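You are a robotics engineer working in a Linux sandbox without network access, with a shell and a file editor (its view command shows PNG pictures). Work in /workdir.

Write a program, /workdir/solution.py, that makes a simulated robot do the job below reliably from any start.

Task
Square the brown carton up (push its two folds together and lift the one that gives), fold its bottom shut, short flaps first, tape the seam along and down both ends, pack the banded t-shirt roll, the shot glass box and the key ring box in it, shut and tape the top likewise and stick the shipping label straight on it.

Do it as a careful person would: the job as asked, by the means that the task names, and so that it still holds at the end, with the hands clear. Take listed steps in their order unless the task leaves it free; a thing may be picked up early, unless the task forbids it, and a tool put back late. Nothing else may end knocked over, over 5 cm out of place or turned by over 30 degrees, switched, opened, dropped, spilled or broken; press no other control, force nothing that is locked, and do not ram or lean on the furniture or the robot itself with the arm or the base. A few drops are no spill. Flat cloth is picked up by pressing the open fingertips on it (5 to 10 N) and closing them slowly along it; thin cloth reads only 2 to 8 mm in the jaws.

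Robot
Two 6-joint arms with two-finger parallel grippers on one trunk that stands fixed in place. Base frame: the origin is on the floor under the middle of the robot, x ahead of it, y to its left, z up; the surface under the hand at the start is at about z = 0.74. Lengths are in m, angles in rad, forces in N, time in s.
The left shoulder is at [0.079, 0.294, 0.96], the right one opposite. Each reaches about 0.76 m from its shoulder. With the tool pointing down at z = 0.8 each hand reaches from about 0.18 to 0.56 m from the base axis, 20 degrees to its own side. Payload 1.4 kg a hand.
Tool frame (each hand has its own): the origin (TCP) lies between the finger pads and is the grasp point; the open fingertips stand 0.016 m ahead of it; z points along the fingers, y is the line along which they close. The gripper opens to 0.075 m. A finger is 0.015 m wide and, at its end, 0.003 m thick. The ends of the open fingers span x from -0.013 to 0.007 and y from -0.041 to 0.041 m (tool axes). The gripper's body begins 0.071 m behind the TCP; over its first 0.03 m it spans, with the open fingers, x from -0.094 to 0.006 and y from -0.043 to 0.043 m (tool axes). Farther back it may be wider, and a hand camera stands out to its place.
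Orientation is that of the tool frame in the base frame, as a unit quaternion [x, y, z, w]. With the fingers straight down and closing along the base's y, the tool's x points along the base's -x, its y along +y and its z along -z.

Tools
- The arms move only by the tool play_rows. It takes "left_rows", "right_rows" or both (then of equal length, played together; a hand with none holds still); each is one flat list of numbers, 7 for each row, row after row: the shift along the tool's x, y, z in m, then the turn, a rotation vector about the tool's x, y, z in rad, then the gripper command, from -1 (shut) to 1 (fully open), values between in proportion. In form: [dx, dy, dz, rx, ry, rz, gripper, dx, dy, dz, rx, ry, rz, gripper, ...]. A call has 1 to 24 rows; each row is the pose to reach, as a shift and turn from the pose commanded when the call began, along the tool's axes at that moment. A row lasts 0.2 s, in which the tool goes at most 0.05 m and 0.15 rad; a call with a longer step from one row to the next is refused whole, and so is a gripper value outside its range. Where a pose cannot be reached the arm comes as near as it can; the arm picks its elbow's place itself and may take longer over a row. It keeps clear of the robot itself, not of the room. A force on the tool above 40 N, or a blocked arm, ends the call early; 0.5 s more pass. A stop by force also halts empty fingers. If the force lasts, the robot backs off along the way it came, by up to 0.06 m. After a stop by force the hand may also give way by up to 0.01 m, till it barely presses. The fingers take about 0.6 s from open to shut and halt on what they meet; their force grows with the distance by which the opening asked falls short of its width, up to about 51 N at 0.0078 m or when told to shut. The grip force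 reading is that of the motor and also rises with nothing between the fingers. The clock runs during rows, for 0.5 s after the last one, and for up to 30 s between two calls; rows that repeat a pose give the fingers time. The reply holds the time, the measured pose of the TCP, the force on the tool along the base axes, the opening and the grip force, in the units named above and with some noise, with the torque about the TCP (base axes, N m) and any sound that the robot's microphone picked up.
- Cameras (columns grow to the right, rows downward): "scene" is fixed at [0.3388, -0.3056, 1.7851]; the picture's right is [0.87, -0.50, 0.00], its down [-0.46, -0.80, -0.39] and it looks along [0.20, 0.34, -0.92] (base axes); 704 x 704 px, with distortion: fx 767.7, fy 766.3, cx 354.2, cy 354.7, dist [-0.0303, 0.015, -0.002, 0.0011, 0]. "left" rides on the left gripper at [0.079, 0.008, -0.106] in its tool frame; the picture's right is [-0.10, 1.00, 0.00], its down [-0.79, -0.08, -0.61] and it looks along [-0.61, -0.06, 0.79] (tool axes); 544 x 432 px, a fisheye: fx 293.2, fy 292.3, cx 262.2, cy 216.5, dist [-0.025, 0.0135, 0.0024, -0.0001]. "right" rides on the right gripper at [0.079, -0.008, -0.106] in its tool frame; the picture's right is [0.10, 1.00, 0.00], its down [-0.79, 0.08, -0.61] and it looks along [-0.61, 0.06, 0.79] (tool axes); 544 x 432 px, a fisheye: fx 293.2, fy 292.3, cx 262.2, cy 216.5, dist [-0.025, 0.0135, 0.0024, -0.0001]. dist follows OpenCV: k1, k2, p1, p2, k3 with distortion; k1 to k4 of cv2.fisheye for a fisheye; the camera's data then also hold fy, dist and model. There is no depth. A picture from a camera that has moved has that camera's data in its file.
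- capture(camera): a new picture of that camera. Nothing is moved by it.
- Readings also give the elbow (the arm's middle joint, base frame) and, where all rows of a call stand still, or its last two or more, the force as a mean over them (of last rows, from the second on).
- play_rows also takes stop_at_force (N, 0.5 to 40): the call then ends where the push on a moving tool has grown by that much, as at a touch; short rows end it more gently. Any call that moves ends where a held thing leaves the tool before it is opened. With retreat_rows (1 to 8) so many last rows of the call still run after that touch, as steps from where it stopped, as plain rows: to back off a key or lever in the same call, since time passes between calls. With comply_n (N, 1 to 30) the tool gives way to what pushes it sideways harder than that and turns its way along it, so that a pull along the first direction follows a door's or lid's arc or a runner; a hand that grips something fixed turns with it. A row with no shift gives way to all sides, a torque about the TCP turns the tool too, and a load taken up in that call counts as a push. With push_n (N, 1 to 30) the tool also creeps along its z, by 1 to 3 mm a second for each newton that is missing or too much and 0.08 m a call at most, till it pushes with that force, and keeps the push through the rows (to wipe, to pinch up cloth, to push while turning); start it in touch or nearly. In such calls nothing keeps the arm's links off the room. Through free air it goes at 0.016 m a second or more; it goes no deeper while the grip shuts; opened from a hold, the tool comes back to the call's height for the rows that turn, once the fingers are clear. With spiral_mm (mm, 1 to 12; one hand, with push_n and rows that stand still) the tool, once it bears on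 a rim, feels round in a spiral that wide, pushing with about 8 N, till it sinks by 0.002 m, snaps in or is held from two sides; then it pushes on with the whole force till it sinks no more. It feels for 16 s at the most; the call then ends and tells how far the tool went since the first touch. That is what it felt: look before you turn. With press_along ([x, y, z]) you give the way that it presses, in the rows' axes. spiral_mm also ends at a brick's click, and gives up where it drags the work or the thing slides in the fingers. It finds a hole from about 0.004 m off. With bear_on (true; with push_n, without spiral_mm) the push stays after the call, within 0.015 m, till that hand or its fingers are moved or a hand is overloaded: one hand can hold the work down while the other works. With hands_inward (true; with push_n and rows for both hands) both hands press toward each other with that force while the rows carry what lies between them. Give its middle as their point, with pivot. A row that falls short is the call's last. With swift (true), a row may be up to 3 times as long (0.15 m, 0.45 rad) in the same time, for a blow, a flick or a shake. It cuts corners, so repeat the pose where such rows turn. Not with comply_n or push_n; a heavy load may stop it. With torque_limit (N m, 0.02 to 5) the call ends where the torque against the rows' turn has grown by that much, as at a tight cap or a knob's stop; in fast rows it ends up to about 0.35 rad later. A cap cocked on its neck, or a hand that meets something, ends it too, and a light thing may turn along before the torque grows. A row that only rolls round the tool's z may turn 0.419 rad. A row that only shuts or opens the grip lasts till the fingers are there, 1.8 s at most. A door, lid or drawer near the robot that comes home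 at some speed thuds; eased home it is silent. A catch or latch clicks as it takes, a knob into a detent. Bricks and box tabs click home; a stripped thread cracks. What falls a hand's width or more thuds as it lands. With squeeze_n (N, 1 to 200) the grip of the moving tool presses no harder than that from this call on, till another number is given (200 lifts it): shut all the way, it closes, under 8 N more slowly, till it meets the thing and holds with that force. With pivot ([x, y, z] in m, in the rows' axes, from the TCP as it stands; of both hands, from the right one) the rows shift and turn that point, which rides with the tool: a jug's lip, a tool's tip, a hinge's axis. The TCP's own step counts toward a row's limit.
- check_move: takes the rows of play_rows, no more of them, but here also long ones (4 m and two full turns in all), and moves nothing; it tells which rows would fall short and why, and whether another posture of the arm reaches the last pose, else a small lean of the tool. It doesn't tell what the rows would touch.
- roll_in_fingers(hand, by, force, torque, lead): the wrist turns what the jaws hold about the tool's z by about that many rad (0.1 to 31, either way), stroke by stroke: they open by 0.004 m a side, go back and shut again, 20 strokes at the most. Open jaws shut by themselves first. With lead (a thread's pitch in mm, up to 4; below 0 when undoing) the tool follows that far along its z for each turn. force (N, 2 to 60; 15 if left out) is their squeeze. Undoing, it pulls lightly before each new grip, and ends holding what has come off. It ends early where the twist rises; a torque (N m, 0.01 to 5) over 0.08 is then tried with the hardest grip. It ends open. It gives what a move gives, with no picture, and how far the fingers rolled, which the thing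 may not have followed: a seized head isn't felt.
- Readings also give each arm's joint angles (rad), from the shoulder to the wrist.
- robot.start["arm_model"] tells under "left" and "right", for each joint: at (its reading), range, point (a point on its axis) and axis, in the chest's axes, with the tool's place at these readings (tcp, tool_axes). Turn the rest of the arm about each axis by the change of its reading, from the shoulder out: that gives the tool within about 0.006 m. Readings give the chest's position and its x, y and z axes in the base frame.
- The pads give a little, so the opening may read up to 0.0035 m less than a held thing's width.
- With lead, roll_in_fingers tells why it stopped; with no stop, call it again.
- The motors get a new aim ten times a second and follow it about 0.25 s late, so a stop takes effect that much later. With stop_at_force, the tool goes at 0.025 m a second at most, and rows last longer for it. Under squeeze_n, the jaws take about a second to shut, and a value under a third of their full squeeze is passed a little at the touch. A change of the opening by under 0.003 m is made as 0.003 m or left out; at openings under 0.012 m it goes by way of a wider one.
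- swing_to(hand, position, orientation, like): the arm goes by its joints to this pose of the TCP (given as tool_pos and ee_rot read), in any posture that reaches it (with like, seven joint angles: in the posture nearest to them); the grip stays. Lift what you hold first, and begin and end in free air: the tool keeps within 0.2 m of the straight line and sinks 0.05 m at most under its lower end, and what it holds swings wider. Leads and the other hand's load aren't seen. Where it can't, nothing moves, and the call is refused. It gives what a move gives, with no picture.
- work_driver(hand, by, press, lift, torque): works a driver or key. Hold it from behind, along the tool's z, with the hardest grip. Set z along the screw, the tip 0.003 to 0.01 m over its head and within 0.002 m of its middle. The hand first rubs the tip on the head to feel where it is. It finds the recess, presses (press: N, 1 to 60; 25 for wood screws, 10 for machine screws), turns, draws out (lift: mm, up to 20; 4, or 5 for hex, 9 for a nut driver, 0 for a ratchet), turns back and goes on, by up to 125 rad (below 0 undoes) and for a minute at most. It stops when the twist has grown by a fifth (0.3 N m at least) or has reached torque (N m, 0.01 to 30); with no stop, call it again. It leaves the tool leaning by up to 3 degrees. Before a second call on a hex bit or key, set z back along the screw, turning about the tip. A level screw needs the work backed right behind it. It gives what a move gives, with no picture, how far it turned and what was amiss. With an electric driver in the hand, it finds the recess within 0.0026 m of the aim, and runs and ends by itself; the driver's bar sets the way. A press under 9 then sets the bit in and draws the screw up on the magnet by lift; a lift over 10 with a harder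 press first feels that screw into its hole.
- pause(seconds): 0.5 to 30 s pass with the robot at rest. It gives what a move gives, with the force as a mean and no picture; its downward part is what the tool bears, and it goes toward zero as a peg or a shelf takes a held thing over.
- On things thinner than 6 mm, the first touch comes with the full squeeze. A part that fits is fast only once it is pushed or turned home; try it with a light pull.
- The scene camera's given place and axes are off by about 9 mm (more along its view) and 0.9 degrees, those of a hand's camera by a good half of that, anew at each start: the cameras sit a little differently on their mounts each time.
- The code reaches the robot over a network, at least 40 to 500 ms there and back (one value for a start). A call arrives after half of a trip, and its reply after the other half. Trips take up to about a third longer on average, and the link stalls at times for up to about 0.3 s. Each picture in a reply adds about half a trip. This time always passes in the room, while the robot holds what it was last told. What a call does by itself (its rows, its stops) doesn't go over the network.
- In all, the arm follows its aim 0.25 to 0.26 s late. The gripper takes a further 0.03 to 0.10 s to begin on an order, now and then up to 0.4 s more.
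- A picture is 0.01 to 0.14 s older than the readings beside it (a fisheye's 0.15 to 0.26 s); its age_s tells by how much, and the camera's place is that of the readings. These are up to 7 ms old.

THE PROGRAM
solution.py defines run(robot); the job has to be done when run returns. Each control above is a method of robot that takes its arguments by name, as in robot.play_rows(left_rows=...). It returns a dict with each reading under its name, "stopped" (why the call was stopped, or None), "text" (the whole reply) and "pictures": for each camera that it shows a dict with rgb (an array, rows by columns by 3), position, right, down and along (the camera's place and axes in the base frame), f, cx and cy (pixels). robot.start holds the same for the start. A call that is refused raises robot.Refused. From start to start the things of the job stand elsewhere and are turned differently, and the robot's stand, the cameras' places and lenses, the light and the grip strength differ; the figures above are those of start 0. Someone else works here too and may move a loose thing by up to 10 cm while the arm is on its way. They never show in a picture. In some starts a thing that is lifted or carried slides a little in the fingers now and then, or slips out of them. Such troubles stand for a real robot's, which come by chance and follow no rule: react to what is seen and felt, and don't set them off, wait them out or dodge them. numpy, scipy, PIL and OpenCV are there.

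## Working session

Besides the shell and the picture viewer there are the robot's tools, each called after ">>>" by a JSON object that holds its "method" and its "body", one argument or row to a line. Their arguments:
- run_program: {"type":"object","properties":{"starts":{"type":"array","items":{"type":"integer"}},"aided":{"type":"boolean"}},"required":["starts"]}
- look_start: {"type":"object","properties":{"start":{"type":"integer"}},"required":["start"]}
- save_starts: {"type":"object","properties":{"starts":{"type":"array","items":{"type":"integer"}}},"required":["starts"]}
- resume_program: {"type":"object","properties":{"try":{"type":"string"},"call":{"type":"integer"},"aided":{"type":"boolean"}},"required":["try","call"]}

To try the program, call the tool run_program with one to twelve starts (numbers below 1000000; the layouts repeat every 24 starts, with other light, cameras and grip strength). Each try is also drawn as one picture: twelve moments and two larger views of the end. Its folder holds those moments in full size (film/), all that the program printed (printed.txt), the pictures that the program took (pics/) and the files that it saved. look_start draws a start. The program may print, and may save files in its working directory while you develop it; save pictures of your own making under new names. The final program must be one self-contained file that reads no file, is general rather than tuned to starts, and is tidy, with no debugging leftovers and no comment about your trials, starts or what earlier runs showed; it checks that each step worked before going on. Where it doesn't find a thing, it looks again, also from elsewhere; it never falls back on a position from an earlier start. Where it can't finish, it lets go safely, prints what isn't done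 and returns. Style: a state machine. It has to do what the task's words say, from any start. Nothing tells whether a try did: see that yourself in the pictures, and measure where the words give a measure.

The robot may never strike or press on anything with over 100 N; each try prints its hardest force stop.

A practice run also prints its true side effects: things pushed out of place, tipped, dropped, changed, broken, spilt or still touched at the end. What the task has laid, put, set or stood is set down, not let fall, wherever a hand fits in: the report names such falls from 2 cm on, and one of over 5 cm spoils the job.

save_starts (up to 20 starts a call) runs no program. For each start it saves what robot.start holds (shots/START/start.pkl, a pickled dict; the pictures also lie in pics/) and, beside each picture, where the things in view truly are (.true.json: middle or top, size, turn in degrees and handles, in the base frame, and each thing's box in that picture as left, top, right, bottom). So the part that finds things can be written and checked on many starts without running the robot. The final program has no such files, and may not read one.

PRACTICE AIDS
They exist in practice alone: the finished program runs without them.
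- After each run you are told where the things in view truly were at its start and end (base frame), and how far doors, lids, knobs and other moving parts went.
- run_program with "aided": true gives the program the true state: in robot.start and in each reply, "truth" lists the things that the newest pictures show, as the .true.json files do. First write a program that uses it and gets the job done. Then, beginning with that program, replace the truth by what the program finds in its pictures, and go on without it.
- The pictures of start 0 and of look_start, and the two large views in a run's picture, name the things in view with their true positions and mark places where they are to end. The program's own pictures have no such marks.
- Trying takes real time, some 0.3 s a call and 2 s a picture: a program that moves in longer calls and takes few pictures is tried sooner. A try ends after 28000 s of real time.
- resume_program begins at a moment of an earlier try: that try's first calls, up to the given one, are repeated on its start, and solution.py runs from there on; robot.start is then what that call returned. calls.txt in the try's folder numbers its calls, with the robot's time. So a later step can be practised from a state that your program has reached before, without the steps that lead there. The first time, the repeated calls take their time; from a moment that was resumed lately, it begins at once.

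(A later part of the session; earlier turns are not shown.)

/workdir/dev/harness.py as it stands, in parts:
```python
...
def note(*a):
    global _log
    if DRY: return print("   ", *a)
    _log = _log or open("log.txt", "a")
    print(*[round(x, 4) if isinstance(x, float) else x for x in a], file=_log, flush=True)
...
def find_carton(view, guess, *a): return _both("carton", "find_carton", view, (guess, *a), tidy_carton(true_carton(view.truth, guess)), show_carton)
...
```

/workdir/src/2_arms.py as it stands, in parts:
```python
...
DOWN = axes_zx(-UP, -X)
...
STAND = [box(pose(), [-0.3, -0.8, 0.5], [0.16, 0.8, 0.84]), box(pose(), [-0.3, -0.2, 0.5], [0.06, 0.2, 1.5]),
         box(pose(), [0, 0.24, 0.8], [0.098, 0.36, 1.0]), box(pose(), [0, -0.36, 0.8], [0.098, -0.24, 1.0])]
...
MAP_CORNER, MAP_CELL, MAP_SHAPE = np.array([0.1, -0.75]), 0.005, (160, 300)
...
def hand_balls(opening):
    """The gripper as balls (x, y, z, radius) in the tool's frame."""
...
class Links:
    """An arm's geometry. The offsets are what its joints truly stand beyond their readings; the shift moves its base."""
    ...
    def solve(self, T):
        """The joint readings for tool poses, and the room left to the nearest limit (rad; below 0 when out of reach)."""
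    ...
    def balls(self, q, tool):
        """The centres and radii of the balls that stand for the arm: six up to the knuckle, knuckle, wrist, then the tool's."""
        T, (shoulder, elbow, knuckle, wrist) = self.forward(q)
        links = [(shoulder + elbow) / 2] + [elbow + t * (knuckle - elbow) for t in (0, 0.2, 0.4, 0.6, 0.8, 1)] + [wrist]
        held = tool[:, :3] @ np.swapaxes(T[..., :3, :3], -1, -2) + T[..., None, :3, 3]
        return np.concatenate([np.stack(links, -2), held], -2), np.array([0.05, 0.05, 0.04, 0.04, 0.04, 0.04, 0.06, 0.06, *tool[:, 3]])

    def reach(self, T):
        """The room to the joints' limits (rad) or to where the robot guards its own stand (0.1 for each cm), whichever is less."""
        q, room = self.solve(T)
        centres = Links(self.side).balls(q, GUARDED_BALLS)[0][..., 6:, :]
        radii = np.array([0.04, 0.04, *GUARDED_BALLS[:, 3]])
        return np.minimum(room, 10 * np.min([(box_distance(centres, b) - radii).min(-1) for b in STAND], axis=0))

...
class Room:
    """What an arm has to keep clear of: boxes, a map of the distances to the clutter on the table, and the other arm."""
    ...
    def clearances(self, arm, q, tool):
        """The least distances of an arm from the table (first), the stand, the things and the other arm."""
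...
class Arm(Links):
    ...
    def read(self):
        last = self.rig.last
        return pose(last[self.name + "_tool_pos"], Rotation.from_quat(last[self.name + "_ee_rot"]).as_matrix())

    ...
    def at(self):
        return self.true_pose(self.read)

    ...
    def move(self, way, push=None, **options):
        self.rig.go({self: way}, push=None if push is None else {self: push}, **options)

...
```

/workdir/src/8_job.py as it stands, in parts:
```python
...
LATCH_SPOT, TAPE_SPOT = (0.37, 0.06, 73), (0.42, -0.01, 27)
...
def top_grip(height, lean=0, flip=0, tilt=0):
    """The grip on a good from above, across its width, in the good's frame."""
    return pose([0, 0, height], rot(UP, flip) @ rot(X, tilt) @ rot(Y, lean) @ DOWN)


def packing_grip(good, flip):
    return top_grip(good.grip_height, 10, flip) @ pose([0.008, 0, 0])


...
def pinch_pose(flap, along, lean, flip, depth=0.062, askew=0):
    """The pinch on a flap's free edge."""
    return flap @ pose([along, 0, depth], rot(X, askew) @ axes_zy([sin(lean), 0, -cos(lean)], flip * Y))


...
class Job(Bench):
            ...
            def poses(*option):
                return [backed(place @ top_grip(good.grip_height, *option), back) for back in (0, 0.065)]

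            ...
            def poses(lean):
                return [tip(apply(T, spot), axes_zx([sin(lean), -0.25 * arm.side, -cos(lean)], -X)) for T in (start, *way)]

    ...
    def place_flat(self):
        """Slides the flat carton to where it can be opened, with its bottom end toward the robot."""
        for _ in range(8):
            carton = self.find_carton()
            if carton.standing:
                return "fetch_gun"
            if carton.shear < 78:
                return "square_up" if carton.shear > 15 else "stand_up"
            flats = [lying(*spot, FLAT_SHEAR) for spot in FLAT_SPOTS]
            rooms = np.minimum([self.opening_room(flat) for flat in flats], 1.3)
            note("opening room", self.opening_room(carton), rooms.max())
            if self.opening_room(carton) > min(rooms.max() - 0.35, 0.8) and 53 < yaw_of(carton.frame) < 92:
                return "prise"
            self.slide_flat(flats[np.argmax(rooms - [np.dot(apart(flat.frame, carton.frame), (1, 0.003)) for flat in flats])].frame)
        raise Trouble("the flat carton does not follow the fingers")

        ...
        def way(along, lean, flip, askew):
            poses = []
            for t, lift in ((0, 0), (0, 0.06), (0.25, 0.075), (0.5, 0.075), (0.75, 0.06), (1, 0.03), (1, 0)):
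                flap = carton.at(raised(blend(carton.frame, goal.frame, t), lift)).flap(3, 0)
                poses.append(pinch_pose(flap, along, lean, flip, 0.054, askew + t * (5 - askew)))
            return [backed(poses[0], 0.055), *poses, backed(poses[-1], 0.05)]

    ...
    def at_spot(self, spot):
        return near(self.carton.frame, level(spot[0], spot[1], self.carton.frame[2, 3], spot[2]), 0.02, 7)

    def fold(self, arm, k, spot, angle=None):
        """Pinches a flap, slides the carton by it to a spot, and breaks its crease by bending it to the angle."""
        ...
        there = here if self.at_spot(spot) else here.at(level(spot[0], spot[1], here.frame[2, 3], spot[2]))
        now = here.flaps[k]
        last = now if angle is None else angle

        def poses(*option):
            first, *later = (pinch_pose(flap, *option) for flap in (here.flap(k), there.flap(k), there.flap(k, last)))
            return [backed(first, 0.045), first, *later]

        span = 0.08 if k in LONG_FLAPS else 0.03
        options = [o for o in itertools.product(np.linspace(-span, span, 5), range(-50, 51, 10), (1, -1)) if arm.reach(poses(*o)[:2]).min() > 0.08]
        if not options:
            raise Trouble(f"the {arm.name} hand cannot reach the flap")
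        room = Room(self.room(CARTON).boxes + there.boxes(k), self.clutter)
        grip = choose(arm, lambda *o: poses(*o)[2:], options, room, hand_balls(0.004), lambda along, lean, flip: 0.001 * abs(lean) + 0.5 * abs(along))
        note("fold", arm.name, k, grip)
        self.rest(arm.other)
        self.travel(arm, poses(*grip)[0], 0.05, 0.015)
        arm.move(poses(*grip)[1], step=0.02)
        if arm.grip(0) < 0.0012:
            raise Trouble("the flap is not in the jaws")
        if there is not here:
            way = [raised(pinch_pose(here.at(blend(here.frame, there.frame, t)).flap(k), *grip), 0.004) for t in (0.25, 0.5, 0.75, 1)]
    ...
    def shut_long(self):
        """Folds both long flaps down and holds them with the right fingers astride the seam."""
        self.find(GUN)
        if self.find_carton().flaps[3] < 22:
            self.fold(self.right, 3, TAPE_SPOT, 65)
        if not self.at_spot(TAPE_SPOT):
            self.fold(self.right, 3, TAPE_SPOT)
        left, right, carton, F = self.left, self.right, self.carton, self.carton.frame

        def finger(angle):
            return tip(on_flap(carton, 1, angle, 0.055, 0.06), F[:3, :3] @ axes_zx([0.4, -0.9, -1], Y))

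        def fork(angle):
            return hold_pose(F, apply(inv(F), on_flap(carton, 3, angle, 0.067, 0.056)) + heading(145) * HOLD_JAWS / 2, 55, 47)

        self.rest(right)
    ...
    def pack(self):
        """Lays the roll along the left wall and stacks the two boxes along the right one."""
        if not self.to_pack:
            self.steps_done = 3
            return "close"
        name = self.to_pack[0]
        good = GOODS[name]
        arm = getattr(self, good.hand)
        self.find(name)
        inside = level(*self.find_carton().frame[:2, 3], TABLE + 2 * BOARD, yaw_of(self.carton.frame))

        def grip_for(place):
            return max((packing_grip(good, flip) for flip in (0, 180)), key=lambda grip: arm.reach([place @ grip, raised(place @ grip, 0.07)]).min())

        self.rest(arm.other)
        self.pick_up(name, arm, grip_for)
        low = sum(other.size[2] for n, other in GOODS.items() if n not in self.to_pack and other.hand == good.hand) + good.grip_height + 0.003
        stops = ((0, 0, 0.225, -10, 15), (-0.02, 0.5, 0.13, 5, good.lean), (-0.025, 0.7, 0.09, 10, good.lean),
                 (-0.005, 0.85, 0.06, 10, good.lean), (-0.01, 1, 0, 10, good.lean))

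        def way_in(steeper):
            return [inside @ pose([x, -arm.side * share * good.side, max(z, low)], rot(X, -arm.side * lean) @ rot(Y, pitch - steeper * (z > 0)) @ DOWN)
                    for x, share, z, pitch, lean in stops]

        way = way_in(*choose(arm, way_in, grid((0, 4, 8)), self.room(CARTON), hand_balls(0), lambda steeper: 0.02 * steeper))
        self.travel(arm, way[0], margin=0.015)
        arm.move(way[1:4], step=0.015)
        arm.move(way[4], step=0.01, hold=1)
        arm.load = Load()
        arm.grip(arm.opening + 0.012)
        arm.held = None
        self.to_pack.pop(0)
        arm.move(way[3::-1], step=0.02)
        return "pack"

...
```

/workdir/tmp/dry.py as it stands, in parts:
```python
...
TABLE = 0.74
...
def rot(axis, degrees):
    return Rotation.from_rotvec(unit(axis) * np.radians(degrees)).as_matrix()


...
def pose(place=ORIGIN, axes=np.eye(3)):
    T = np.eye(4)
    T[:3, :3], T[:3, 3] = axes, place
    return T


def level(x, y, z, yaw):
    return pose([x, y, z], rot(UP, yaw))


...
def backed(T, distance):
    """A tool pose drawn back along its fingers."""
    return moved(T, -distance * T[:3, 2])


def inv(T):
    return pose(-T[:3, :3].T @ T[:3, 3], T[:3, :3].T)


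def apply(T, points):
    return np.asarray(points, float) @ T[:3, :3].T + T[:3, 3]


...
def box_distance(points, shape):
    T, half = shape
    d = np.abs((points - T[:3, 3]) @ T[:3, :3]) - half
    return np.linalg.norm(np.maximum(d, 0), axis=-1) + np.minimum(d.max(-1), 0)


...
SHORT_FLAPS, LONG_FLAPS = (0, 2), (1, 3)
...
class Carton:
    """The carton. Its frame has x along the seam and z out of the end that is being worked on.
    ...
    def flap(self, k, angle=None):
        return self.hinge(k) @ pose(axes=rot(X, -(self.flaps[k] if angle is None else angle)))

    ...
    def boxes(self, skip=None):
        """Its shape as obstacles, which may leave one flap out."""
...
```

View /workdir/tmp/a.png

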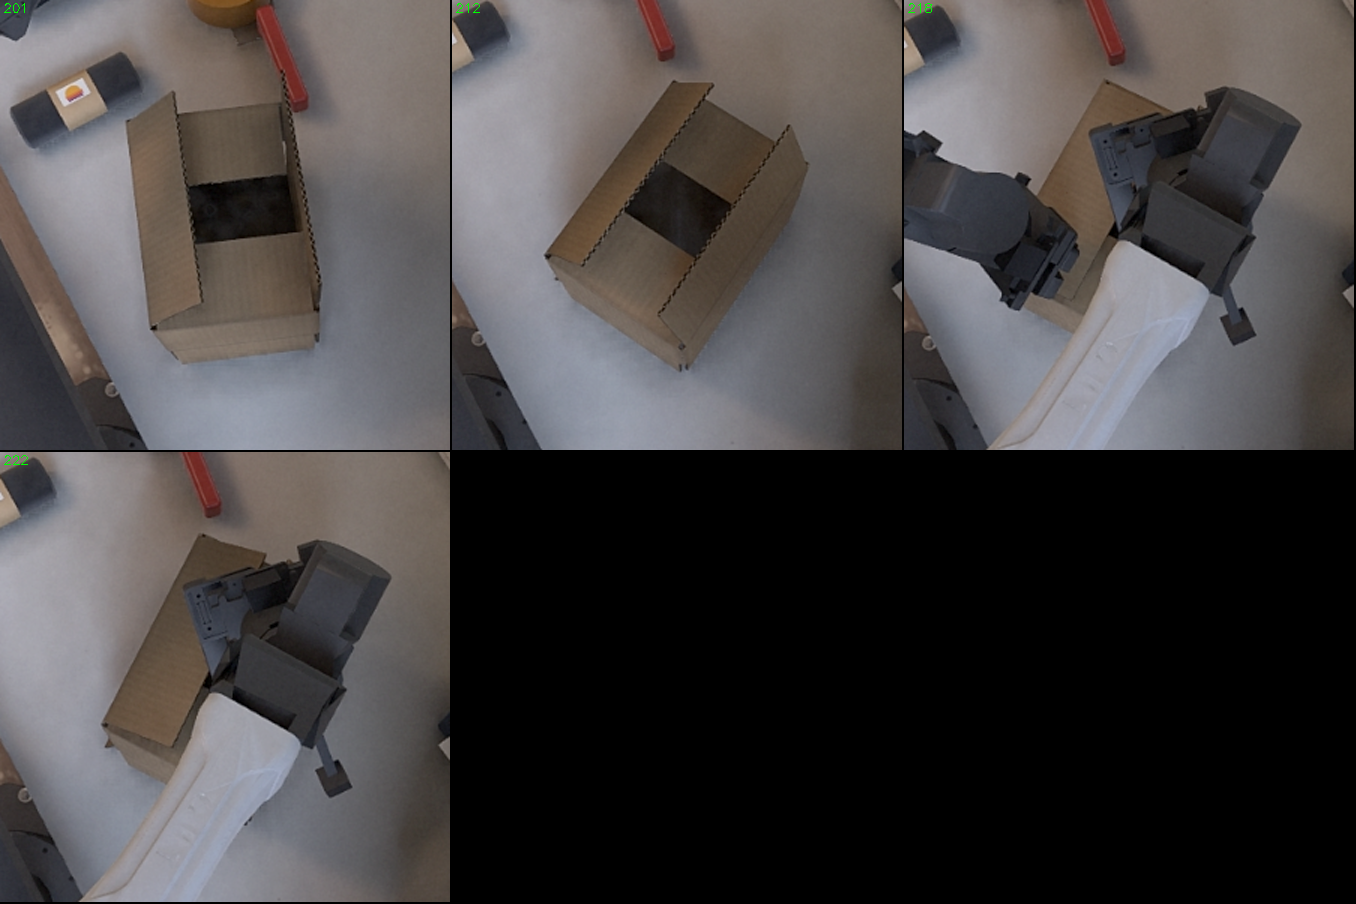

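```bash
cd /workdir; cat > tmp/t1.py <<'E'
exec(open('/workdir/dev/lib.py').read())
R=Links(-1.0)
for spot in (LATCH_SPOT,TAPE_SPOT):
  c=Carton(level(spot[0],spot[1],0.866,spot[2]),0,(89,45,86,0))
  room=Room(c.boxes(3),np.ones(MAP_SHAPE))
  print(spot)
  for along in (-0.085,-0.06,0,0.06):
    for flip in (1,-1):
      out=[]
      for lean in (0,20,40,50,60,70,80):
        P=np.array([pinch_pose(c.flap(3,a),along,lean,flip) for a in (0,25,50,75)]+[backed(pinch_pose(c.flap(3,0),along,lean,flip),0.045)])
        cl=room.clearances(R,R.solve(P)[0],hand_balls(0.004))[:,1+len(STAND):].min()
        out.append("%5.2f/%3.0f"%(R.reach(P).min(),1000*cl))
      print(along,flip,*out)
E
python3 tmp/t1.py
```

```text
(0.37, 0.06, 73)
-0.085 1 -0.39/-23  0.16/-18  0.44/-18  0.31/-18  0.17/-16  0.05/-10 -0.05/ -3
-0.085 -1 -0.64/-18 -0.34/ -3 -0.31/ -4 -0.36/ -5 -0.45/ -6 -0.61/ -8 -0.83/-10
-0.06 1 -0.60/-23  0.10/-18  0.51/-24  0.35/-21  0.22/-25  0.10/-19  0.00/-17
-0.06 -1 -0.67/-23 -0.38/-25 -0.36/ -6 -0.42/ -8 -0.51/-10 -0.66/-12 -0.86/-14
0 1 -1.13/-23 -0.25/-18  0.63/-24  0.47/-22  0.34/-28  0.23/-39  0.13/-45
0 -1 -0.73/-23 -0.46/-40 -0.47/-46 -0.53/-32 -0.62/-26 -0.75/-31 -0.91/-35
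0.06 1 -1.68/-23 -0.76/-22  0.24/-24  0.61/-22  0.47/-28  0.36/-39  0.27/-55
0.06 -1 -0.87/-23 -0.52/-40 -0.56/-53 -0.61/-53 -0.70/-46 -0.81/-42 -0.94/-50
(0.42, -0.01, 27)
-0.085 1 -0.97/-26 -0.26/-18  0.17/-18  0.24/-18  0.38/-16  0.26/-10  0.02/ -3
-0.085 -1 -1.03/-18 -1.02/ -3 -1.06/ -4 -1.03/ -5 -1.04/ -6 -1.05/ -8 -1.07/-10
-0.06 1 -0.95/-34 -0.28/-18  0.19/-24  0.27/-21  0.42/-25  0.29/-19  0.07/-17
-0.06 -1 -1.03/-23 -1.02/-25 -1.07/ -6 -1.03/ -8 -1.04/-10 -1.05/-12 -1.07/-14
0 1 -0.96/-36 -0.48/-20  0.23/-24  0.35/-22  0.51/-28  0.39/-39  0.20/-45
0 -1 -1.04/-25 -1.03/-40 -1.04/-46 -1.04/-32 -1.05/-26 -1.06/-31 -1.07/-35
0.06 1 -1.60/-49 -0.60/-35  0.27/-24  0.41/-22  0.58/-28  0.50/-39  0.33/-55
0.06 -1 -1.04/-44 -1.04/-40 -1.04/-53 -1.05/-53 -1.06/-46 -1.06/-42 -1.07/-50
```

```bash
cd /workdir; cat > tmp/t1.py <<'E'
exec(open('/workdir/dev/lib.py').read())
R=Links(-1.0)
c=Carton(level(*TAPE_SPOT[:2],0.866,TAPE_SPOT[2]),0,(89,45,86,0))
for along,lean in ((-0.09,60),(-0.09,65),(-0.095,65),(-0.09,72)):
  for a in (50,65,75):
    T=pinch_pose(c.flap(3,a),along,lean,1); B=hand_balls(0.004); p=apply(T,B[:,:3])
    print(along,lean,a,[(int(1000*(box_distance(p,b)-B[:,3]).min()),int((box_distance(p,b)-B[:,3]).argmin())) for b in c.boxes(3)],R.reach(T).round(2),R.solve(T)[0])
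E
python3 tmp/t1.py
```

```text
-0.09 60 50 [(24, 0), (111, 0), (2, 4), (26, 0)] 0.61 [ 1.055  0.009  2.438 -0.316  2.493 -0.479]
-0.09 60 65 [(10, 0), (108, 0), (-12, 4), (12, 0)] 0.45 [ 1.125  0.198  2.47  -0.622  2.661 -0.76 ]
-0.09 60 75 [(-2, 1), (106, 0), (-15, 4), (1, 1)] 0.37 [ 1.153  0.36   2.495 -0.946  2.741 -1.029]
-0.09 65 50 [(24, 0), (111, 0), (2, 4), (27, 0)] 0.52 [ 1.049 -0.011  2.535 -0.517  2.444 -0.577]
-0.09 65 65 [(10, 1), (108, 0), (-9, 4), (12, 0)] 0.5 [ 1.119  0.194  2.559 -0.834  2.591 -0.871]
-0.09 65 75 [(-2, 1), (106, 0), (-10, 11), (1, 1)] 0.41 [ 1.147  0.366  2.57  -1.128  2.658 -1.121]
-0.095 65 50 [(24, 0), (116, 0), (5, 4), (27, 0)] 0.5 [ 1.059 -0.028  2.55  -0.51   2.453 -0.571]
-0.095 65 65 [(10, 1), (113, 0), (-4, 4), (13, 0)] 0.48 [ 1.13   0.181  2.574 -0.829  2.601 -0.864]
-0.095 65 75 [(-2, 1), (111, 0), (-5, 11), (1, 1)] 0.41 [ 1.158  0.355  2.586 -1.128  2.668 -1.116]
-0.09 72 50 [(25, 0), (112, 0), (5, 4), (27, 0)] 0.4 [ 1.033 -0.013  2.656 -0.787  2.356 -0.693]
-0.09 72 65 [(9, 1), (108, 0), (-2, 4), (13, 0)] 0.39 [ 1.102  0.207  2.665 -1.088  2.476 -0.985]
-0.09 72 75 [(-2, 1), (106, 0), (-2, 11), (1, 1)] 0.2 [ 1.129  0.379  2.662 -1.331  2.528 -1.207]
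```

```bash
cd /workdir; python3 - <<'E'
p='src/8_job.py'; s=open(p).read()
s=s.replace("""        span = 0.08 if k in LONG_FLAPS else 0.03
        options = [o for o in itertools.product(np.linspace(-span, span, 5), range(-50, 51, 10), (1, -1)) if arm.reach(poses(*o)[:2]).min() > 0.08]
""","""        span = 0.08 if k in LONG_FLAPS else 0.03
        options = list(itertools.product(np.linspace(-span, span, 5), range(-50, 51, 10), (1, -1)))
        if k in LONG_FLAPS and angle:
            options = [(-0.093, lean, 1) for lean in (66, 70, 74)]
        options = [option for option in options if arm.reach(poses(*option)[:2]).min() > 0.08]
""")
s=s.replace("""        if self.find_carton().flaps[3] < 22:
            self.fold(self.right, 3, TAPE_SPOT, 65)
        if not self.at_spot(TAPE_SPOT):
            self.fold(self.right, 3, TAPE_SPOT)
""","""        self.find_carton()
        if not self.at_spot(TAPE_SPOT):
            self.fold(self.right, 3, TAPE_SPOT)
        if self.carton.flaps[3] < 33:
            self.fold(self.right, 3, TAPE_SPOT, 77)
""")
open(p,'w').write(s)
E
dev/build 79:199 MAX_TROUBLES=0
```

```text
resume 079_start14 call 199 ck_0199_shut_long.pkl
```

>>> {"method": "resume_program", "body": {
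  "try": "079_start14",
  "call": 199,
  "aided": true
}}

```text
start 14: the program ran to its end; ended at 866 s after 191 calls; force stops 0; side effects: none; picture: runs/080_start14/film.png
truly, at the start (base frame, m): banded t-shirt roll middle [0.453, 0.375, 0.76], turned 15.0 degrees; brown carton inside top [0.418, 0.173, 0.818], turned -88.0 degrees; shot glass box middle [0.525, -0.192, 0.762], turned -73.0 degrees; key ring box middle [0.381, -0.274, 0.753], turned 40.0 degrees; shipping label middle [0.641, -0.197, 0.815], turned -86.0 degrees; brown carton left bottom flap middle [0.377, 0.202, 0.748], turned to 0.0 degrees (shut 90.0, open 0.0); brown carton front bottom flap middle [0.374, 0.172, 0.742], turned to 0.0 degrees (shut 90.0, open 0.0); brown carton left wall middle [0.462, 0.205, 0.748], turned to 2.0 degrees (shut 90.0, open 0.0); silicone wrap middle [0.472, -0.398, 0.772], turned -90.0 degrees; silicone wrap middle [0.472, -0.315, 0.772], turned -90.0 degrees; brown carton back bottom flap middle [0.38, 0.022, 0.751], turned to 0.0 degrees (shut 90.0, open 0.0); brown carton left top flap middle [0.547, 0.208, 0.748], turned to 0.0 degrees (shut 90.0, open 0.0); brown carton front top flap middle [0.552, 0.178, 0.742], turned to 0.0 degrees (shut 90.0, open 0.0); brown carton right bottom flap middle [0.385, -0.008, 0.744], turned to -0.0 degrees (shut 90.0, open 0.0); brown carton back wall middle [0.468, 0.025, 0.751], turned to 178.0 degrees (shut 90.0, open 0.0); silicone wrap middle [0.555, -0.398, 0.772], turned -90.0 degrees
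truly, at the end (base frame, m): brown carton middle [0.385, 0.063, 0.792], turned 27.0 degrees; banded t-shirt roll middle [0.452, -0.041, 0.767], turned 27.0 degrees; brown carton inside top [0.42, -0.005, 0.748], turned 27.0 degrees; key ring box middle [0.409, 0.016, 0.805], turned 31.0 degrees; shipping label middle [0.641, -0.197, 0.815], turned -86.0 degrees; silicone wrap middle [0.472, -0.315, 0.772], turned -90.0 degrees; brown carton back top flap middle [0.456, -0.073, 0.881], turned to -0.5 degrees (shut 90.0, open 0.0); silicone wrap middle [0.472, -0.398, 0.772], turned -90.0 degrees; brown carton front top flap middle [0.397, 0.04, 0.87], turned to 44.4 degrees (shut 90.0, open 0.0); brown carton left top flap middle [0.359, -0.036, 0.841], turned to 86.8 degrees (shut 90.0, open 0.0); brown carton left wall middle [0.325, -0.054, 0.792], turned to 89.5 degrees (shut 90.0, open 0.0); silicone wrap middle [0.555, -0.315, 0.772], turned -90.0 degrees; brown carton back wall middle [0.456, -0.073, 0.793], turned to 90.5 degrees (shut 90.0, open 0.0); red tape gun middle [0.536, 0.344, 0.769], turned 80.0 degrees; silicone wrap middle [0.555, -0.398, 0.772], turned -90.0 degrees; folded printed t-shirt middle [0.388, 0.566, 0.792], turned -90.0 degrees
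truly, parts that move: brown carton left bottom flap turns from 90 (shut) to 0 (open) degrees: 0 at the start, 0 to 95.5 on the way, 89.7 at the end; brown carton front bottom flap turns from 90 (shut) to 0 (open) degrees: 0 at the start, -4.6 to 90.3 on the way, 89.9 at the end; brown carton left wall turns from 90 (shut) to 0 (open) degrees: 2 at the start, 2 to 90.7 on the way, 89.5 at the end; brown carton back bottom flap turns from 90 (shut) to 0 (open) degrees: 0 at the start, -3.6 to 90.3 on the way, 89.9 at the end; brown carton left top flap turns from 90 (shut) to 0 (open) degrees: 0 at the start, -0.6 to 93.2 on the way, 86.8 at the end; brown carton front top flap turns from 90 (shut) to 0 (open) degrees: 0 at the start, -0.4 to 90 on the way, 44.4 at the end; brown carton right bottom flap turns from 90 (shut) to 0 (open) degrees: -0 at the start, -0.5 to 90.4 on the way, 89.7 at the end; brown carton back wall turns from 90 (shut) to 0 (open) degrees: 178 at the start, 89.3 to 178 on the way, 90.5 at the end
```

```bash
cd /workdir; cat $(dev/last)/log.txt
```

```text
== shut_long #199 t=453
  #200 scene find_thing tape gun [0.531 0.257 0.769] yaw 79.2 (0.4s)
  #201 scene find_carton true: c [0.372 0.079 0.866] yaw 69.1 up 1.00 shear 2 flaps [89. 45. 84. -1.]
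fold right 3 (np.float64(0.0), 30, 1)
  #210 scene find_carton true: c [ 0.42  -0.015  0.866] yaw 28.5 up 1.00 shear 3 flaps [89. 44. 84. -1.]
fold right 3 (-0.093, 66, 1)
  #218 scene find_carton true: c [ 0.42  -0.015  0.866] yaw 28.4 up 1.00 shear 0 flaps [86. 37. 86. 37.]
  check shut #225 c [ 0.422 -0.017  0.866] yaw 29.4 up 1.00 shear 0 flaps [90. 90. 90. 89.] 
  #229 scene find_carton true: c [ 0.422 -0.017  0.866] yaw 29.4 up 1.00 shear 0 flaps [90. 90. 90. 90.]
  #230 scene find_carton true: c [ 0.422 -0.017  0.866] yaw 29.5 up 1.00 shear 0 flaps [90. 90. 90. 90.]
== tape #230 t=519
  #232 left still_there tape gun 0.88 [3.9 1.5 0. ]
  #237 scene gun_grip true: roller off [ 3.857 -2.896  0.152]
top -0.0016
   >> #241 heard: rip
  check wall #242 c [ 0.421 -0.016  0.866] yaw 29.4 up 1.00 shear 0 flaps [90. 90. 90. 90.] true roller [-122.    1.  -50.]
   >> #243 heard: rip
   >> #244 heard: rip
   >> #245 heard: rip
  check top #246 c [ 0.421 -0.016  0.866] yaw 29.3 up 1.00 shear 0 flaps [90. 90. 90. 90.] true roller [-68.  -3.  12.]
   >> #249 heard: rip, rip
   >> #250 heard: rip, rip
  check mid #251 c [ 0.421 -0.016  0.866] yaw 29.3 up 1.00 shear 0 flaps [90. 90. 90. 90.] true roller [58.  1. 12.]
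   >> #254 heard: rip
   >> #258 heard: rip
far edge 0.235
   >> #263 heard: rip
   >> #265 heard: rip
  check down #266 c [ 0.421 -0.016  0.866] yaw 29.3 up 1.00 shear 0 flaps [90. 90. 90. 90.] true roller [123.  -2. -50.]
   >> #267 heard: snap
sounds Counter({'rip': 12, 'snap': 1})
  #275 scene find_carton true: c [ 0.422 -0.015  0.866] yaw 29.2 up 1.00 shear 0 flaps [90. 90. 90. 90.]
== turn_over #275 t=610
  check rolled #283 c [0.346 0.038 0.804] yaw 5.6 up 0.99 shear -0 flaps [ 0.  2.  0. -0.] 
  #286 scene find_carton true: c [0.348 0.034 0.792] yaw 5.6 up 1.00 shear -0 flaps [ 0.  2.  0. -0.]
== pack #286 t=641
  #288 scene find_thing t-shirt roll [0.303 0.339 0.74 ] yaw 179.8 | off [-3.8 -0.1  0. ] -0.2 (0.2s)
  #289 scene find_carton true: c [0.348 0.034 0.792] yaw 5.6 up 1.00 shear -0 flaps [ 0.  2.  0. -0.]
  #292 left still_there t-shirt roll 0.86 [0.9 1.3 0. ]
   >> #299 the left forearm leant on something, up to 4 N
   >> #300 the left forearm leant on something, up to 4 N
== pack #300 t=676
  #302 scene find_thing shot glass box [ 0.26  -0.323  0.74 ] yaw 150.0 | off [-2.8 -2.6  0. ] 0.0 (0.2s)
  #304 scene find_carton true: c [0.35  0.033 0.792] yaw 5.1 up 1.00 shear -0 flaps [-0.  1.  0. -0.]
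  #306 right still_there shot glass box 0.64 [-0.2  1.5 -0.2]
== pack #314 t=706
  #315 scene find_thing key ring box [ 0.343 -0.4    0.74 ] yaw 45.2 | off [-2.2 -2.3  0. ] 0.2 (0.2s)
  #317 scene find_carton true: c [0.35  0.032 0.792] yaw 4.9 up 1.00 shear -0 flaps [-1.  1.  0. -0.]
  #319 right still_there key ring box 0.9 [-0.7 -0.8  0. ]
== pack #327 t=736
== close #327 t=736
  #329 scene find_carton true: c [0.351 0.034 0.792] yaw 6.0 up 1.00 shear -0 flaps [-1.  0.  0. -0.]
  #330 scene find_carton true: c [0.351 0.034 0.792] yaw 6.0 up 1.00 shear -0 flaps [-1.  0.  0. -0.]
== fold_short #330 t=739
fold left 0 (np.float64(0.03), -20, -1)
  #340 scene find_carton true: c [0.37  0.06  0.792] yaw 72.3 up 1.00 shear -0 flaps [23.  0.  0. -0.]
fold left 2 (np.float64(-0.015), 10, 1)
  #349 scene find_carton true: c [0.371 0.061 0.792] yaw 71.7 up 1.00 shear -0 flaps [23.  0. 23. -0.]
  check swept #353 c [0.371 0.061 0.792] yaw 71.7 up 1.00 shear -0 flaps [97.  0. 92. -0.] 
  #356 scene find_carton true: c [0.372 0.061 0.792] yaw 71.7 up 1.00 shear -0 flaps [52.  0. 49. -0.]
  #357 scene find_carton true: c [0.372 0.061 0.792] yaw 71.7 up 1.00 shear -0 flaps [52.  0. 49. -0.]
== latch #357 t=798
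  check skid #360 c [0.372 0.061 0.792] yaw 71.7 up 1.00 shear -0 flaps [99.  0. 91. -0.] 
  check bent #365 c [0.372 0.061 0.792] yaw 72.5 up 1.00 shear -0 flaps [100.  69.  93.   0.] 
  check finger #369 c [0.372 0.062 0.792] yaw 72.6 up 1.00 shear -0 flaps [88. 70. 88. -0.] 
  check pressed #373 c [0.372 0.062 0.792] yaw 72.6 up 1.00 shear -0 flaps [90. 90. 90. -0.] 
  #377 scene find_carton true: c [0.372 0.062 0.792] yaw 72.6 up 1.00 shear -0 flaps [86. 45. 87. -0.]
  #378 scene find_carton true: c [0.372 0.062 0.792] yaw 72.6 up 1.00 shear -0 flaps [86. 45. 87. -0.]
== shut_long #378 t=844
  #379 scene find_thing tape gun [0.531 0.252 0.769] yaw 78.8 (0.4s)
  #380 scene find_carton true: c [0.372 0.062 0.792] yaw 72.6 up 1.00 shear -0 flaps [86. 45. 87. -0.]
fold right 3 (np.float64(0.0), 20, 1)
  #389 scene find_carton true: c [ 0.42  -0.005  0.792] yaw 27.1 up 1.00 shear -0 flaps [86. 44. 87. -0.]
** TROUBLE shut_long #389 the right hand cannot reach ['shut_long:1572', 'fold:1476', 'choose:281']
  check trouble #390 c [ 0.42  -0.005  0.792] yaw 27.1 up 1.00 shear -0 flaps [86. 44. 87. -0.] 
== END shut_long #390 t=865
```

```bash
cd /workdir; cat > tmp/t1.py <<'E'
exec(open('/workdir/dev/lib.py').read())
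R=Links(-1.0)
for z in (0.866,0.792):
 for spot in (LATCH_SPOT,TAPE_SPOT):
  c=Carton(level(spot[0],spot[1],z,spot[2]),0,(89,45,86,0))
  room=Room(c.boxes(3),np.ones(MAP_SHAPE))
  print(z,spot)
  for along in (-0.093,):
    for flip in (1,):
     for top in (60,77):
      out=[]
      for lean in (30,40,45,50,55,60,65,70):
        P=np.array([pinch_pose(c.flap(3,a),along,lean,flip) for a in (0,25,50,top)]+[backed(pinch_pose(c.flap(3,0),along,lean,flip),0.045)])
        cl=room.clearances(R,R.solve(P)[0],hand_balls(0.004))[:,1+len(STAND):].min()
        out.append("%5.2f/%3.0f"%(R.reach(P).min(),1000*cl))
      print(top,along,flip,*out)
E
python3 tmp/t1.py; grep -E "^#(29[0-9]|300) " runs/080*/moves.txt; cat dev/e39.py | head -40
```

```text
0.866 (0.37, 0.06, 73)
60 -0.093 1  0.43/-13  0.54/ -7  0.48/ -7  0.42/ -7  0.37/ -8  0.33/ -8  0.30/ -5  0.28/ -1
77 -0.093 1  0.43/-17  0.36/-16  0.29/-16  0.22/-15  0.15/-16  0.09/-13  0.03/ -7 -0.02/ -5
0.866 (0.42, -0.01, 27)
60 -0.093 1  0.41/-13  0.38/ -7  0.39/ -7  0.41/ -7  0.44/ -8  0.49/ -8  0.49/ -5  0.39/ -1
77 -0.093 1  0.14/-17  0.14/-16  0.16/-16  0.21/-15  0.27/-16  0.35/-13  0.34/ -7  0.20/ -5
0.792 (0.37, 0.06, 73)
60 -0.093 1  0.58/-13  0.44/ -7  0.39/ -7  0.34/ -7  0.27/ -8  0.16/ -8  0.06/ -5 -0.05/ -1
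77 -0.093 1  0.13/-17 -0.02/-16 -0.12/-16 -0.20/-15 -0.29/-16 -0.36/-13 -0.42/ -7 -0.47/ -5
0.792 (0.42, -0.01, 27)
60 -0.093 1  0.41/-13  0.38/ -7  0.39/ -7  0.40/ -7  0.41/ -8  0.34/ -8  0.24/ -5  0.14/ -1
77 -0.093 1  0.19/-17  0.14/-16  0.16/-16  0.14/-15  0.09/-16  0.04/-13 -0.01/ -7 -0.15/ -5
#290 pack 1699 r 10 at [ 298 -300  996] F [-1  1 -1] q [ 0.   -0.23  0.    1.96  1.13  1.57  0.  ] gap 0.0
#291 pack 1700 l 6 at [305 336 836] F [ 0 -1  1] q [-0.11  0.44  0.    1.94  0.99  1.57 -0.12] gap 0.0738
#293 pack 1700 l 4 at [295 336 771] F [-4 -1  2] q [-0.12  0.57  0.    2.05  0.74  1.57 -0.13] gap 0.0738
#294 pack 1700 l 5 at [295 337 769] F [0 0 0] q [-0.11  0.58  0.    2.05  0.74  1.58 -0.13] gap 0.0538
#295 pack 1700 l 3 at [294 336 826] F [ 0  0 -2] q [-0.11  0.44  0.    2.    0.94  1.58 -0.13] gap 0.0538
#296 pack 1710 l 13 at [348  33 972] F [ 8 -3  2] q [0.61 0.34 0.   1.48 1.08 1.48 0.73] gap 0.0538
#297 pack 1711 l 13 at [343   2 807] F [-4  0  0] q [0.57 0.79 0.   1.51 0.82 1.18 0.65] gap 0.0538
#298 pack 1712 l 5 at [351  -6 788] F [-2  2  2] q [0.58 0.83 0.   1.52 0.72 1.18 0.65] gap 0.0538
#299 pack 1714 l 5 at [351  -6 787] F [-2  2  2] q [0.58 0.83 0.   1.52 0.72 1.18 0.65] gap 0.0658
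#300 pack 1717 l 12 at [348  35 969] F [ 0  2 -3] q [0.61 0.34 0.   1.49 1.07 1.47 0.72] gap 0.0658
def run(robot):
    try: go(robot)
    except Abort: pass
def go(robot):
    g = dev_rig(robot); F = g.obj; A = [53, 0, 53, 0]
    F = latch(g, F, A); ck(g, "latched", F); need(g, "left top flap", 82)
    F = crease(g, "right", F, 3, A, 50, pose([0.41, 0.0, 0.795], rot(UP, rad(22)))); ck(g, "turned", F)
    must(g.travel("right", rest("right"), shape(F, A), None, 0.015))
    F = shut_long(g, F, A, 0.04, 55, 47); S = up(F, 0.053); ck(g, "held", F); need(g, "front top flap", 75); need(g, "back top flap", 75)
    must(g.travel("left", up(G2 @ HB, 0.06), [carton_box(F, 0.06)] + gb(G2), 0.06)); kp(g)
    must(g.go(left=G2 @ HB, step=0.02)); g.go(jaws={"left": 0}, hold=5); log(g.opening("left")); s1(g, "held")
    carry_gun(g, HB); must(g.go(left=up(G2 @ HB, 0.08), step=0.02))
    must(g.travel("left", gunpose(S, -0.03, 0.045, 85, 0.11) @ HB, [carton_box(F, 0.055)], None, 0.02)); kp(g); must(g.go(left=[gunpose(S, -0.145, 0.035, 94, 0.01) @ HB, gunpose(S, -0.15, -0.04, 94) @ HB], step=0.02)); log(roller(g, S)); kp(g); log(gun_truth(g, S)); ck(g, "pre", F)
```

View /workdir/runs/080_start14/film.png

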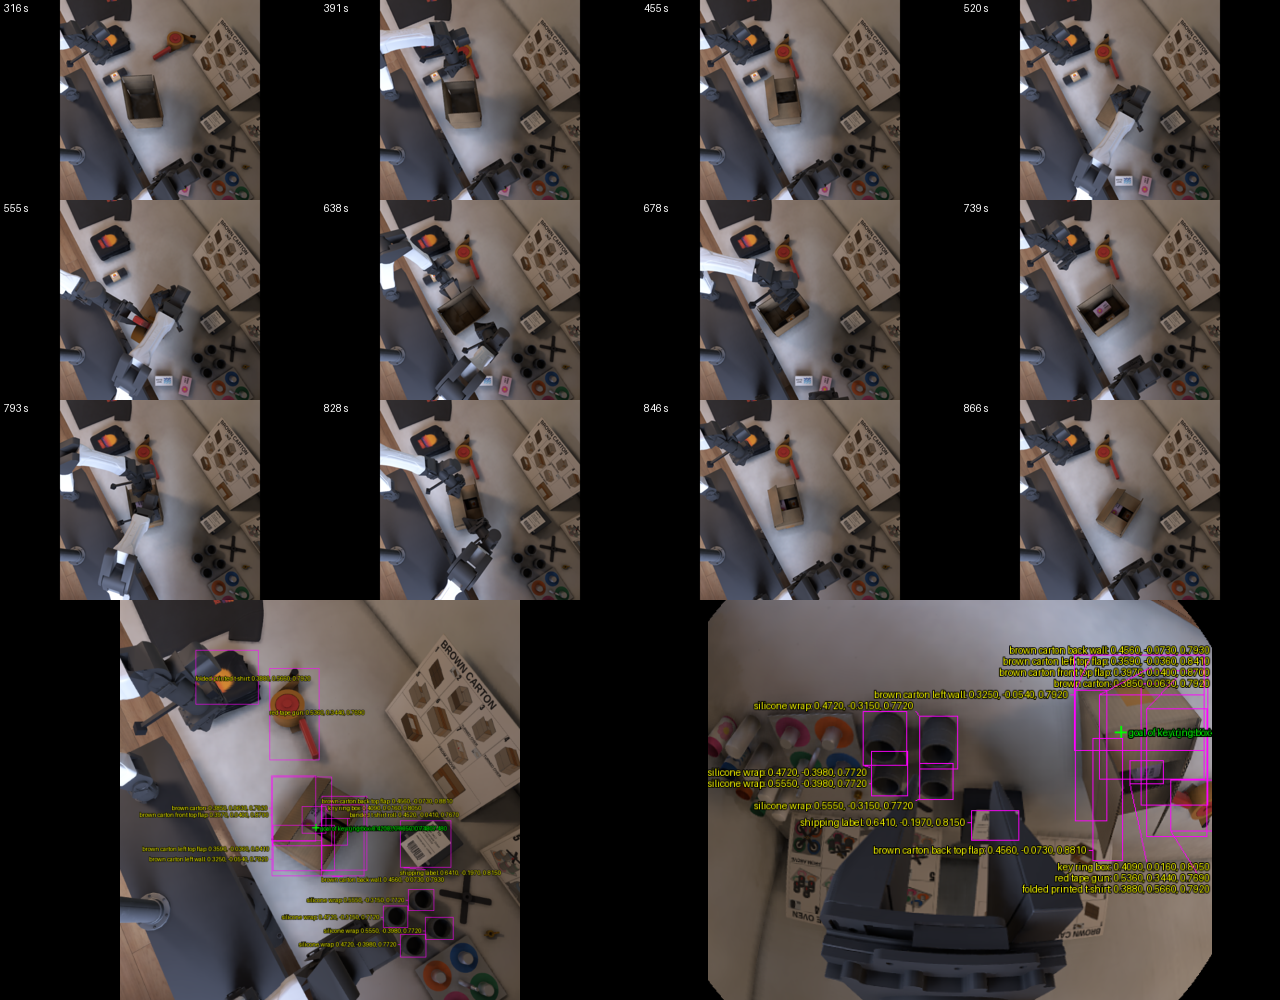

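```bash
cd /workdir; cat > tmp/t1.py <<'E'
exec(open('/workdir/dev/lib.py').read())
L=Links(1.0)
c=Carton(level(0.348,0.034,0.792,5.6),0,(0,0,0,0),(90,)*4); inside=level(0.348,0.034,TABLE+0.007,5.6)
for lean in (20,15,10,5):
 for pitch in (10,5,0):
  T=inside@pose([-0.01,-0.036,0.029],rot(X,-lean)@rot(Y,pitch)@DOWN)
  q=L.solve(T)[0]; p,r=L.balls(q,hand_balls(0.066))
  print(lean,pitch,[(k,int(1000*(box_distance(p,b)-r).min()),int((box_distance(p,b)-r).argmin())) for k,b in enumerate(c.boxes()[1:])],apply(inv(inside),p[6:8]).round(3).tolist(),q.round(2))
E
python3 tmp/t1.py; cat dev/e37.py | head -40
```

```text
20 10 [(0, -16, 7), (1, -2, 7), (2, 0, 25), (3, 0, 21)] [[0.057, 0.022, 0.249], [0.062, 0.017, 0.176]] [0.61 0.81 1.61 0.62 1.19 0.69]
20 5 [(0, -1, 7), (1, -3, 7), (2, -10, 25), (3, 1, 21)] [[0.039, 0.028, 0.254], [0.048, 0.019, 0.181]] [0.63 0.75 1.71 0.51 1.25 0.74]
20 0 [(0, 13, 7), (1, -4, 7), (2, -20, 25), (3, 1, 19)] [[0.021, 0.033, 0.257], [0.034, 0.021, 0.185]] [0.65 0.69 1.81 0.4  1.32 0.78]
15 10 [(0, -15, 7), (1, 10, 7), (2, 0, 25), (3, -7, 21)] [[0.06, 0.006, 0.254], [0.062, 0.004, 0.18]] [0.63 0.84 1.54 0.72 1.26 0.71]
15 5 [(0, 0, 7), (1, 10, 7), (2, -10, 25), (3, -5, 21)] [[0.042, 0.012, 0.259], [0.048, 0.006, 0.185]] [0.65 0.78 1.63 0.61 1.32 0.75]
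15 0 [(0, 14, 7), (1, 10, 7), (2, -20, 25), (3, -3, 20)] [[0.024, 0.016, 0.262], [0.034, 0.007, 0.19]] [0.67 0.72 1.73 0.51 1.38 0.79]
10 10 [(0, -14, 7), (1, 24, 7), (2, 0, 25), (3, -13, 21)] [[0.063, -0.009, 0.257], [0.062, -0.009, 0.183]] [0.65 0.88 1.45 0.82 1.32 0.73]
10 5 [(0, 0, 7), (1, 24, 7), (2, -10, 25), (3, -12, 21)] [[0.045, -0.005, 0.262], [0.048, -0.008, 0.188]] [0.67 0.81 1.55 0.72 1.38 0.77]
10 0 [(0, 15, 7), (1, 24, 7), (2, -20, 25), (3, -11, 20)] [[0.028, -0.001, 0.266], [0.034, -0.007, 0.193]] [0.7  0.75 1.64 0.62 1.45 0.8 ]
5 10 [(0, -13, 7), (1, 38, 7), (2, 0, 25), (3, -19, 21)] [[0.066, -0.026, 0.258], [0.062, -0.022, 0.185]] [0.68 0.92 1.35 0.93 1.39 0.76]
5 5 [(0, 1, 7), (1, 38, 7), (2, -10, 25), (3, -18, 21)] [[0.048, -0.022, 0.264], [0.048, -0.022, 0.19]] [0.7  0.86 1.45 0.83 1.45 0.79]
5 0 [(0, 15, 23), (1, 39, 7), (2, -20, 25), (3, -18, 20)] [[0.031, -0.018, 0.269], [0.034, -0.022, 0.195]] [0.72 0.8  1.55 0.73 1.51 0.82]
def run(robot):
    try: go(robot)
    except Abort: pass
def pack(g, F, hand, name, G, high, side, lean, floor, things):
    s = SIDE[hand]; U = pose([*F[:2, 3], 0.748], F[:3, :3])
    def R(b, l): return rot([1, 0, 0], -s * rad(l)) @ rot([0, 1, 0], rad(b)) @ axes_zx([0, 0, -1], [-1, 0, 0])
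    A = G @ pose([-0.008, 0, high], R(10, 0)); B = shape(F, [0] * 4)
    must(g.travel(hand, up(A, 0.06), B + things, 0.075)); must(g.go(**{hand: A}, step=0.02)); g.go(jaws={hand: 0}, hold=5, squeeze_n=15); w = g.opening(hand); log(name, w)
    g.carry(hand, np.array([[x, 0, 0.005, 0.03] for x in (-0.05, 0, 0.05)]), 1.0); must(g.go(**{hand: up(A, 0.07)}, step=0.02)); st(g, "lifted")
    z = floor + high + 0.004
    way = [U @ pose([x, -s * y * side, max(h, z)], R(b, l)) for x, y, h, b, l in ((0, 0, 0.225, -10, 15), (-0.02, 0.5, 0.13, 5, lean), (-0.025, 0.7, 0.09, 10, lean), (-0.005, 0.85, 0.06, 10, lean), (-0.01, 1, 0, 10, lean))]
    must(g.travel(hand, way[0], B + things, None, 0.015)); must(g.go(**{hand: way[1:4]}, step=0.015)); s1(g, "in"); kp(g)
    must(g.go(**{hand: way[4]}, step=0.01)); s1(g, "down"); g.carry(hand); g.go(jaws={hand: w + 0.012}, hold=4, squeeze_n=200); kp(g); g.picture(hand)
    must(g.go(**{hand: way[3::-1]}, step=0.02)); must(g.travel(hand, rest(hand), B)); F = seam(kp(g, "packed"), 5); log(truth(g.seen).get(name) if not DRY else ""); return F
def go(robot):
    g = dev_rig(robot); F = g.obj; things = gb(G2)
    for h in HANDS: must(g.go(**{h: moved(g.cmd[h], [0, 0.02 * SIDE[h], 0.05])})); must(g.travel(h, rest(h), shape(F, [0] * 4) + things))
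    F = seam(kp(g), 5)
    F = pack(g, F, "left", "banded t-shirt roll", pose([0.27, 0.389, 0.74]), 0.026, 0.036, 20, 0.002, things)
    F = pack(g, F, "right", "shot glass box", pose([0.253, -0.342, 0.74]), 0.034, 0.034, 10, 0.0, things)
    F = pack(g, F, "right", "key ring box", pose([0.248, -0.418, 0.74]), 0.024, 0.034, 6, 0.045, things); ck(g, "packed", F)
```

```bash
cd /workdir; python3 - <<'E'
p='src/8_job.py'; s=open(p).read()
s=s.replace("""        if self.carton.flaps[3] < 33:
            self.fold(self.right, 3, TAPE_SPOT, 77)
""","""        if self.carton.flaps[3] < (30 if self.to_pack else 22):
            self.fold(self.right, 3, TAPE_SPOT, 77 if self.to_pack else 65)
""")
s=s.replace("for lean in (66, 70, 74)]","for lean in (54, 58, 62, 66, 70)]")
s=s.replace("top_grip(good.grip_height, 10, flip) @ pose([0.008, 0, 0])","top_grip(good.grip_height, 7, flip) @ pose([0.008, 0, 0])")
s=s.replace("""(-0.025, 0.7, 0.09, 10, good.lean),
                 (-0.005, 0.85, 0.06, 10, good.lean), (-0.01, 1, 0, 10, good.lean))""","""(-0.02, 0.7, 0.09, 9, good.lean),
                 (-0.007, 0.85, 0.06, 8, good.lean), (-0.01, 1, 0, 7, good.lean))""")
s=s.replace("""        arm.move(way[4], step=0.01, hold=1)
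""","""        arm.move(way[4], step=0.01, hold=1)
        note("low", arm.at[:3, 3] - way[4][:3, 3])
""")
s=s.replace("Lays the roll along the left wall and stacks the two boxes along the right one.","Lays the roll along the right wall and stacks the two boxes along the left one.")
open(p,'w').write(s)
E
dev/build 80:378 MAX_TROUBLES=0
```

```text
resume 080_start14 call 378 ck_0378_shut_long.pkl
```

>>> {"method": "resume_program", "body": {
  "try": "080_start14",
  "call": 378,
  "aided": true
}}

```text
start 14: the program ran to its end; ended at 1101 s after 116 calls; force stops 0; side effects: none; picture: runs/081_start14/film.png
truly, at the start (base frame, m): banded t-shirt roll middle [0.453, 0.375, 0.76], turned 15.0 degrees; brown carton inside top [0.418, 0.173, 0.818], turned -88.0 degrees; shot glass box middle [0.525, -0.192, 0.762], turned -73.0 degrees; key ring box middle [0.381, -0.274, 0.753], turned 40.0 degrees; shipping label middle [0.641, -0.197, 0.815], turned -86.0 degrees; brown carton left bottom flap middle [0.377, 0.202, 0.748], turned to 0.0 degrees (shut 90.0, open 0.0); brown carton front bottom flap middle [0.374, 0.172, 0.742], turned to 0.0 degrees (shut 90.0, open 0.0); brown carton left wall middle [0.462, 0.205, 0.748], turned to 2.0 degrees (shut 90.0, open 0.0); silicone wrap middle [0.472, -0.398, 0.772], turned -90.0 degrees; silicone wrap middle [0.472, -0.315, 0.772], turned -90.0 degrees; brown carton back bottom flap middle [0.38, 0.022, 0.751], turned to 0.0 degrees (shut 90.0, open 0.0); brown carton left top flap middle [0.547, 0.208, 0.748], turned to 0.0 degrees (shut 90.0, open 0.0); brown carton front top flap middle [0.552, 0.178, 0.742], turned to 0.0 degrees (shut 90.0, open 0.0); brown carton right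 bottom flap middle [0.385, -0.008, 0.744], turned to -0.0 degrees (shut 90.0, open 0.0); brown carton back wall middle [0.468, 0.025, 0.751], turned to 178.0 degrees (shut 90.0, open 0.0); silicone wrap middle [0.555, -0.398, 0.772], turned -90.0 degrees
truly, at the end (base frame, m): brown carton middle [0.382, 0.065, 0.792], turned 29.0 degrees; shipping label middle [0.412, 0.021, 0.845], turned -61.0 degrees; silicone wrap middle [0.472, -0.398, 0.772], turned -90.0 degrees; silicone wrap middle [0.472, -0.315, 0.772], turned -90.0 degrees; folded printed t-shirt middle [0.388, 0.566, 0.792], turned -90.0 degrees; folded printed t-shirt middle [0.394, 0.56, 0.771], turned -89.0 degrees; folded printed t-shirt middle [0.397, 0.564, 0.75], turned -91.0 degrees; silicone wrap middle [0.555, -0.398, 0.772], turned -90.0 degrees; silicone wrap middle [0.555, -0.315, 0.772], turned -90.0 degrees; oven rack middle [0.532, -0.54, 0.799], turned -90.0 degrees; brown carton left top flap middle [0.359, -0.035, 0.839], turned to 89.9 degrees (shut 90.0, open 0.0); brown carton left wall middle [0.325, -0.054, 0.792], turned to 89.5 degrees (shut 90.0, open 0.0); brown carton front top flap middle [0.4, 0.031, 0.843], turned to 90.2 degrees (shut 90.0, open 0.0); white shot glass middle [0.467, -0.676, 0.78], turned -90.0 degrees; brown carton back top flap middle [0.438, -0.036, 0.843], turned to 90.1 degrees (shut 90.0, open 0.0); brown carton back wall middle [0.456, -0.07, 0.792], turned to 90.5 degrees (shut 90.0, open 0.0)
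truly, parts that move: brown carton left bottom flap turns from 90 (shut) to 0 (open) degrees: 0 at the start, 0 to 90 on the way, 89.7 at the end; brown carton front bottom flap turns from 90 (shut) to 0 (open) degrees: 0 at the start, 0 to 90.3 on the way, 90 at the end; brown carton left wall turns from 90 (shut) to 0 (open) degrees: 2 at the start, 2 to 90.7 on the way, 89.5 at the end; brown carton back bottom flap turns from 90 (shut) to 0 (open) degrees: 0 at the start, -1.9 to 90.3 on the way, 90 at the end; brown carton left top flap turns from 90 (shut) to 0 (open) degrees: 0 at the start, -0.6 to 93.2 on the way, 89.9 at the end; brown carton front top flap turns from 90 (shut) to 0 (open) degrees: 0 at the start, -0.4 to 90.3 on the way, 90.2 at the end; brown carton right bottom flap turns from 90 (shut) to 0 (open) degrees: -0 at the start, -0 to 90 on the way, 89.7 at the end; brown carton back wall turns from 90 (shut) to 0 (open) degrees: 178 at the start, 89.3 to 178 on the way, 90.5 at the end
```

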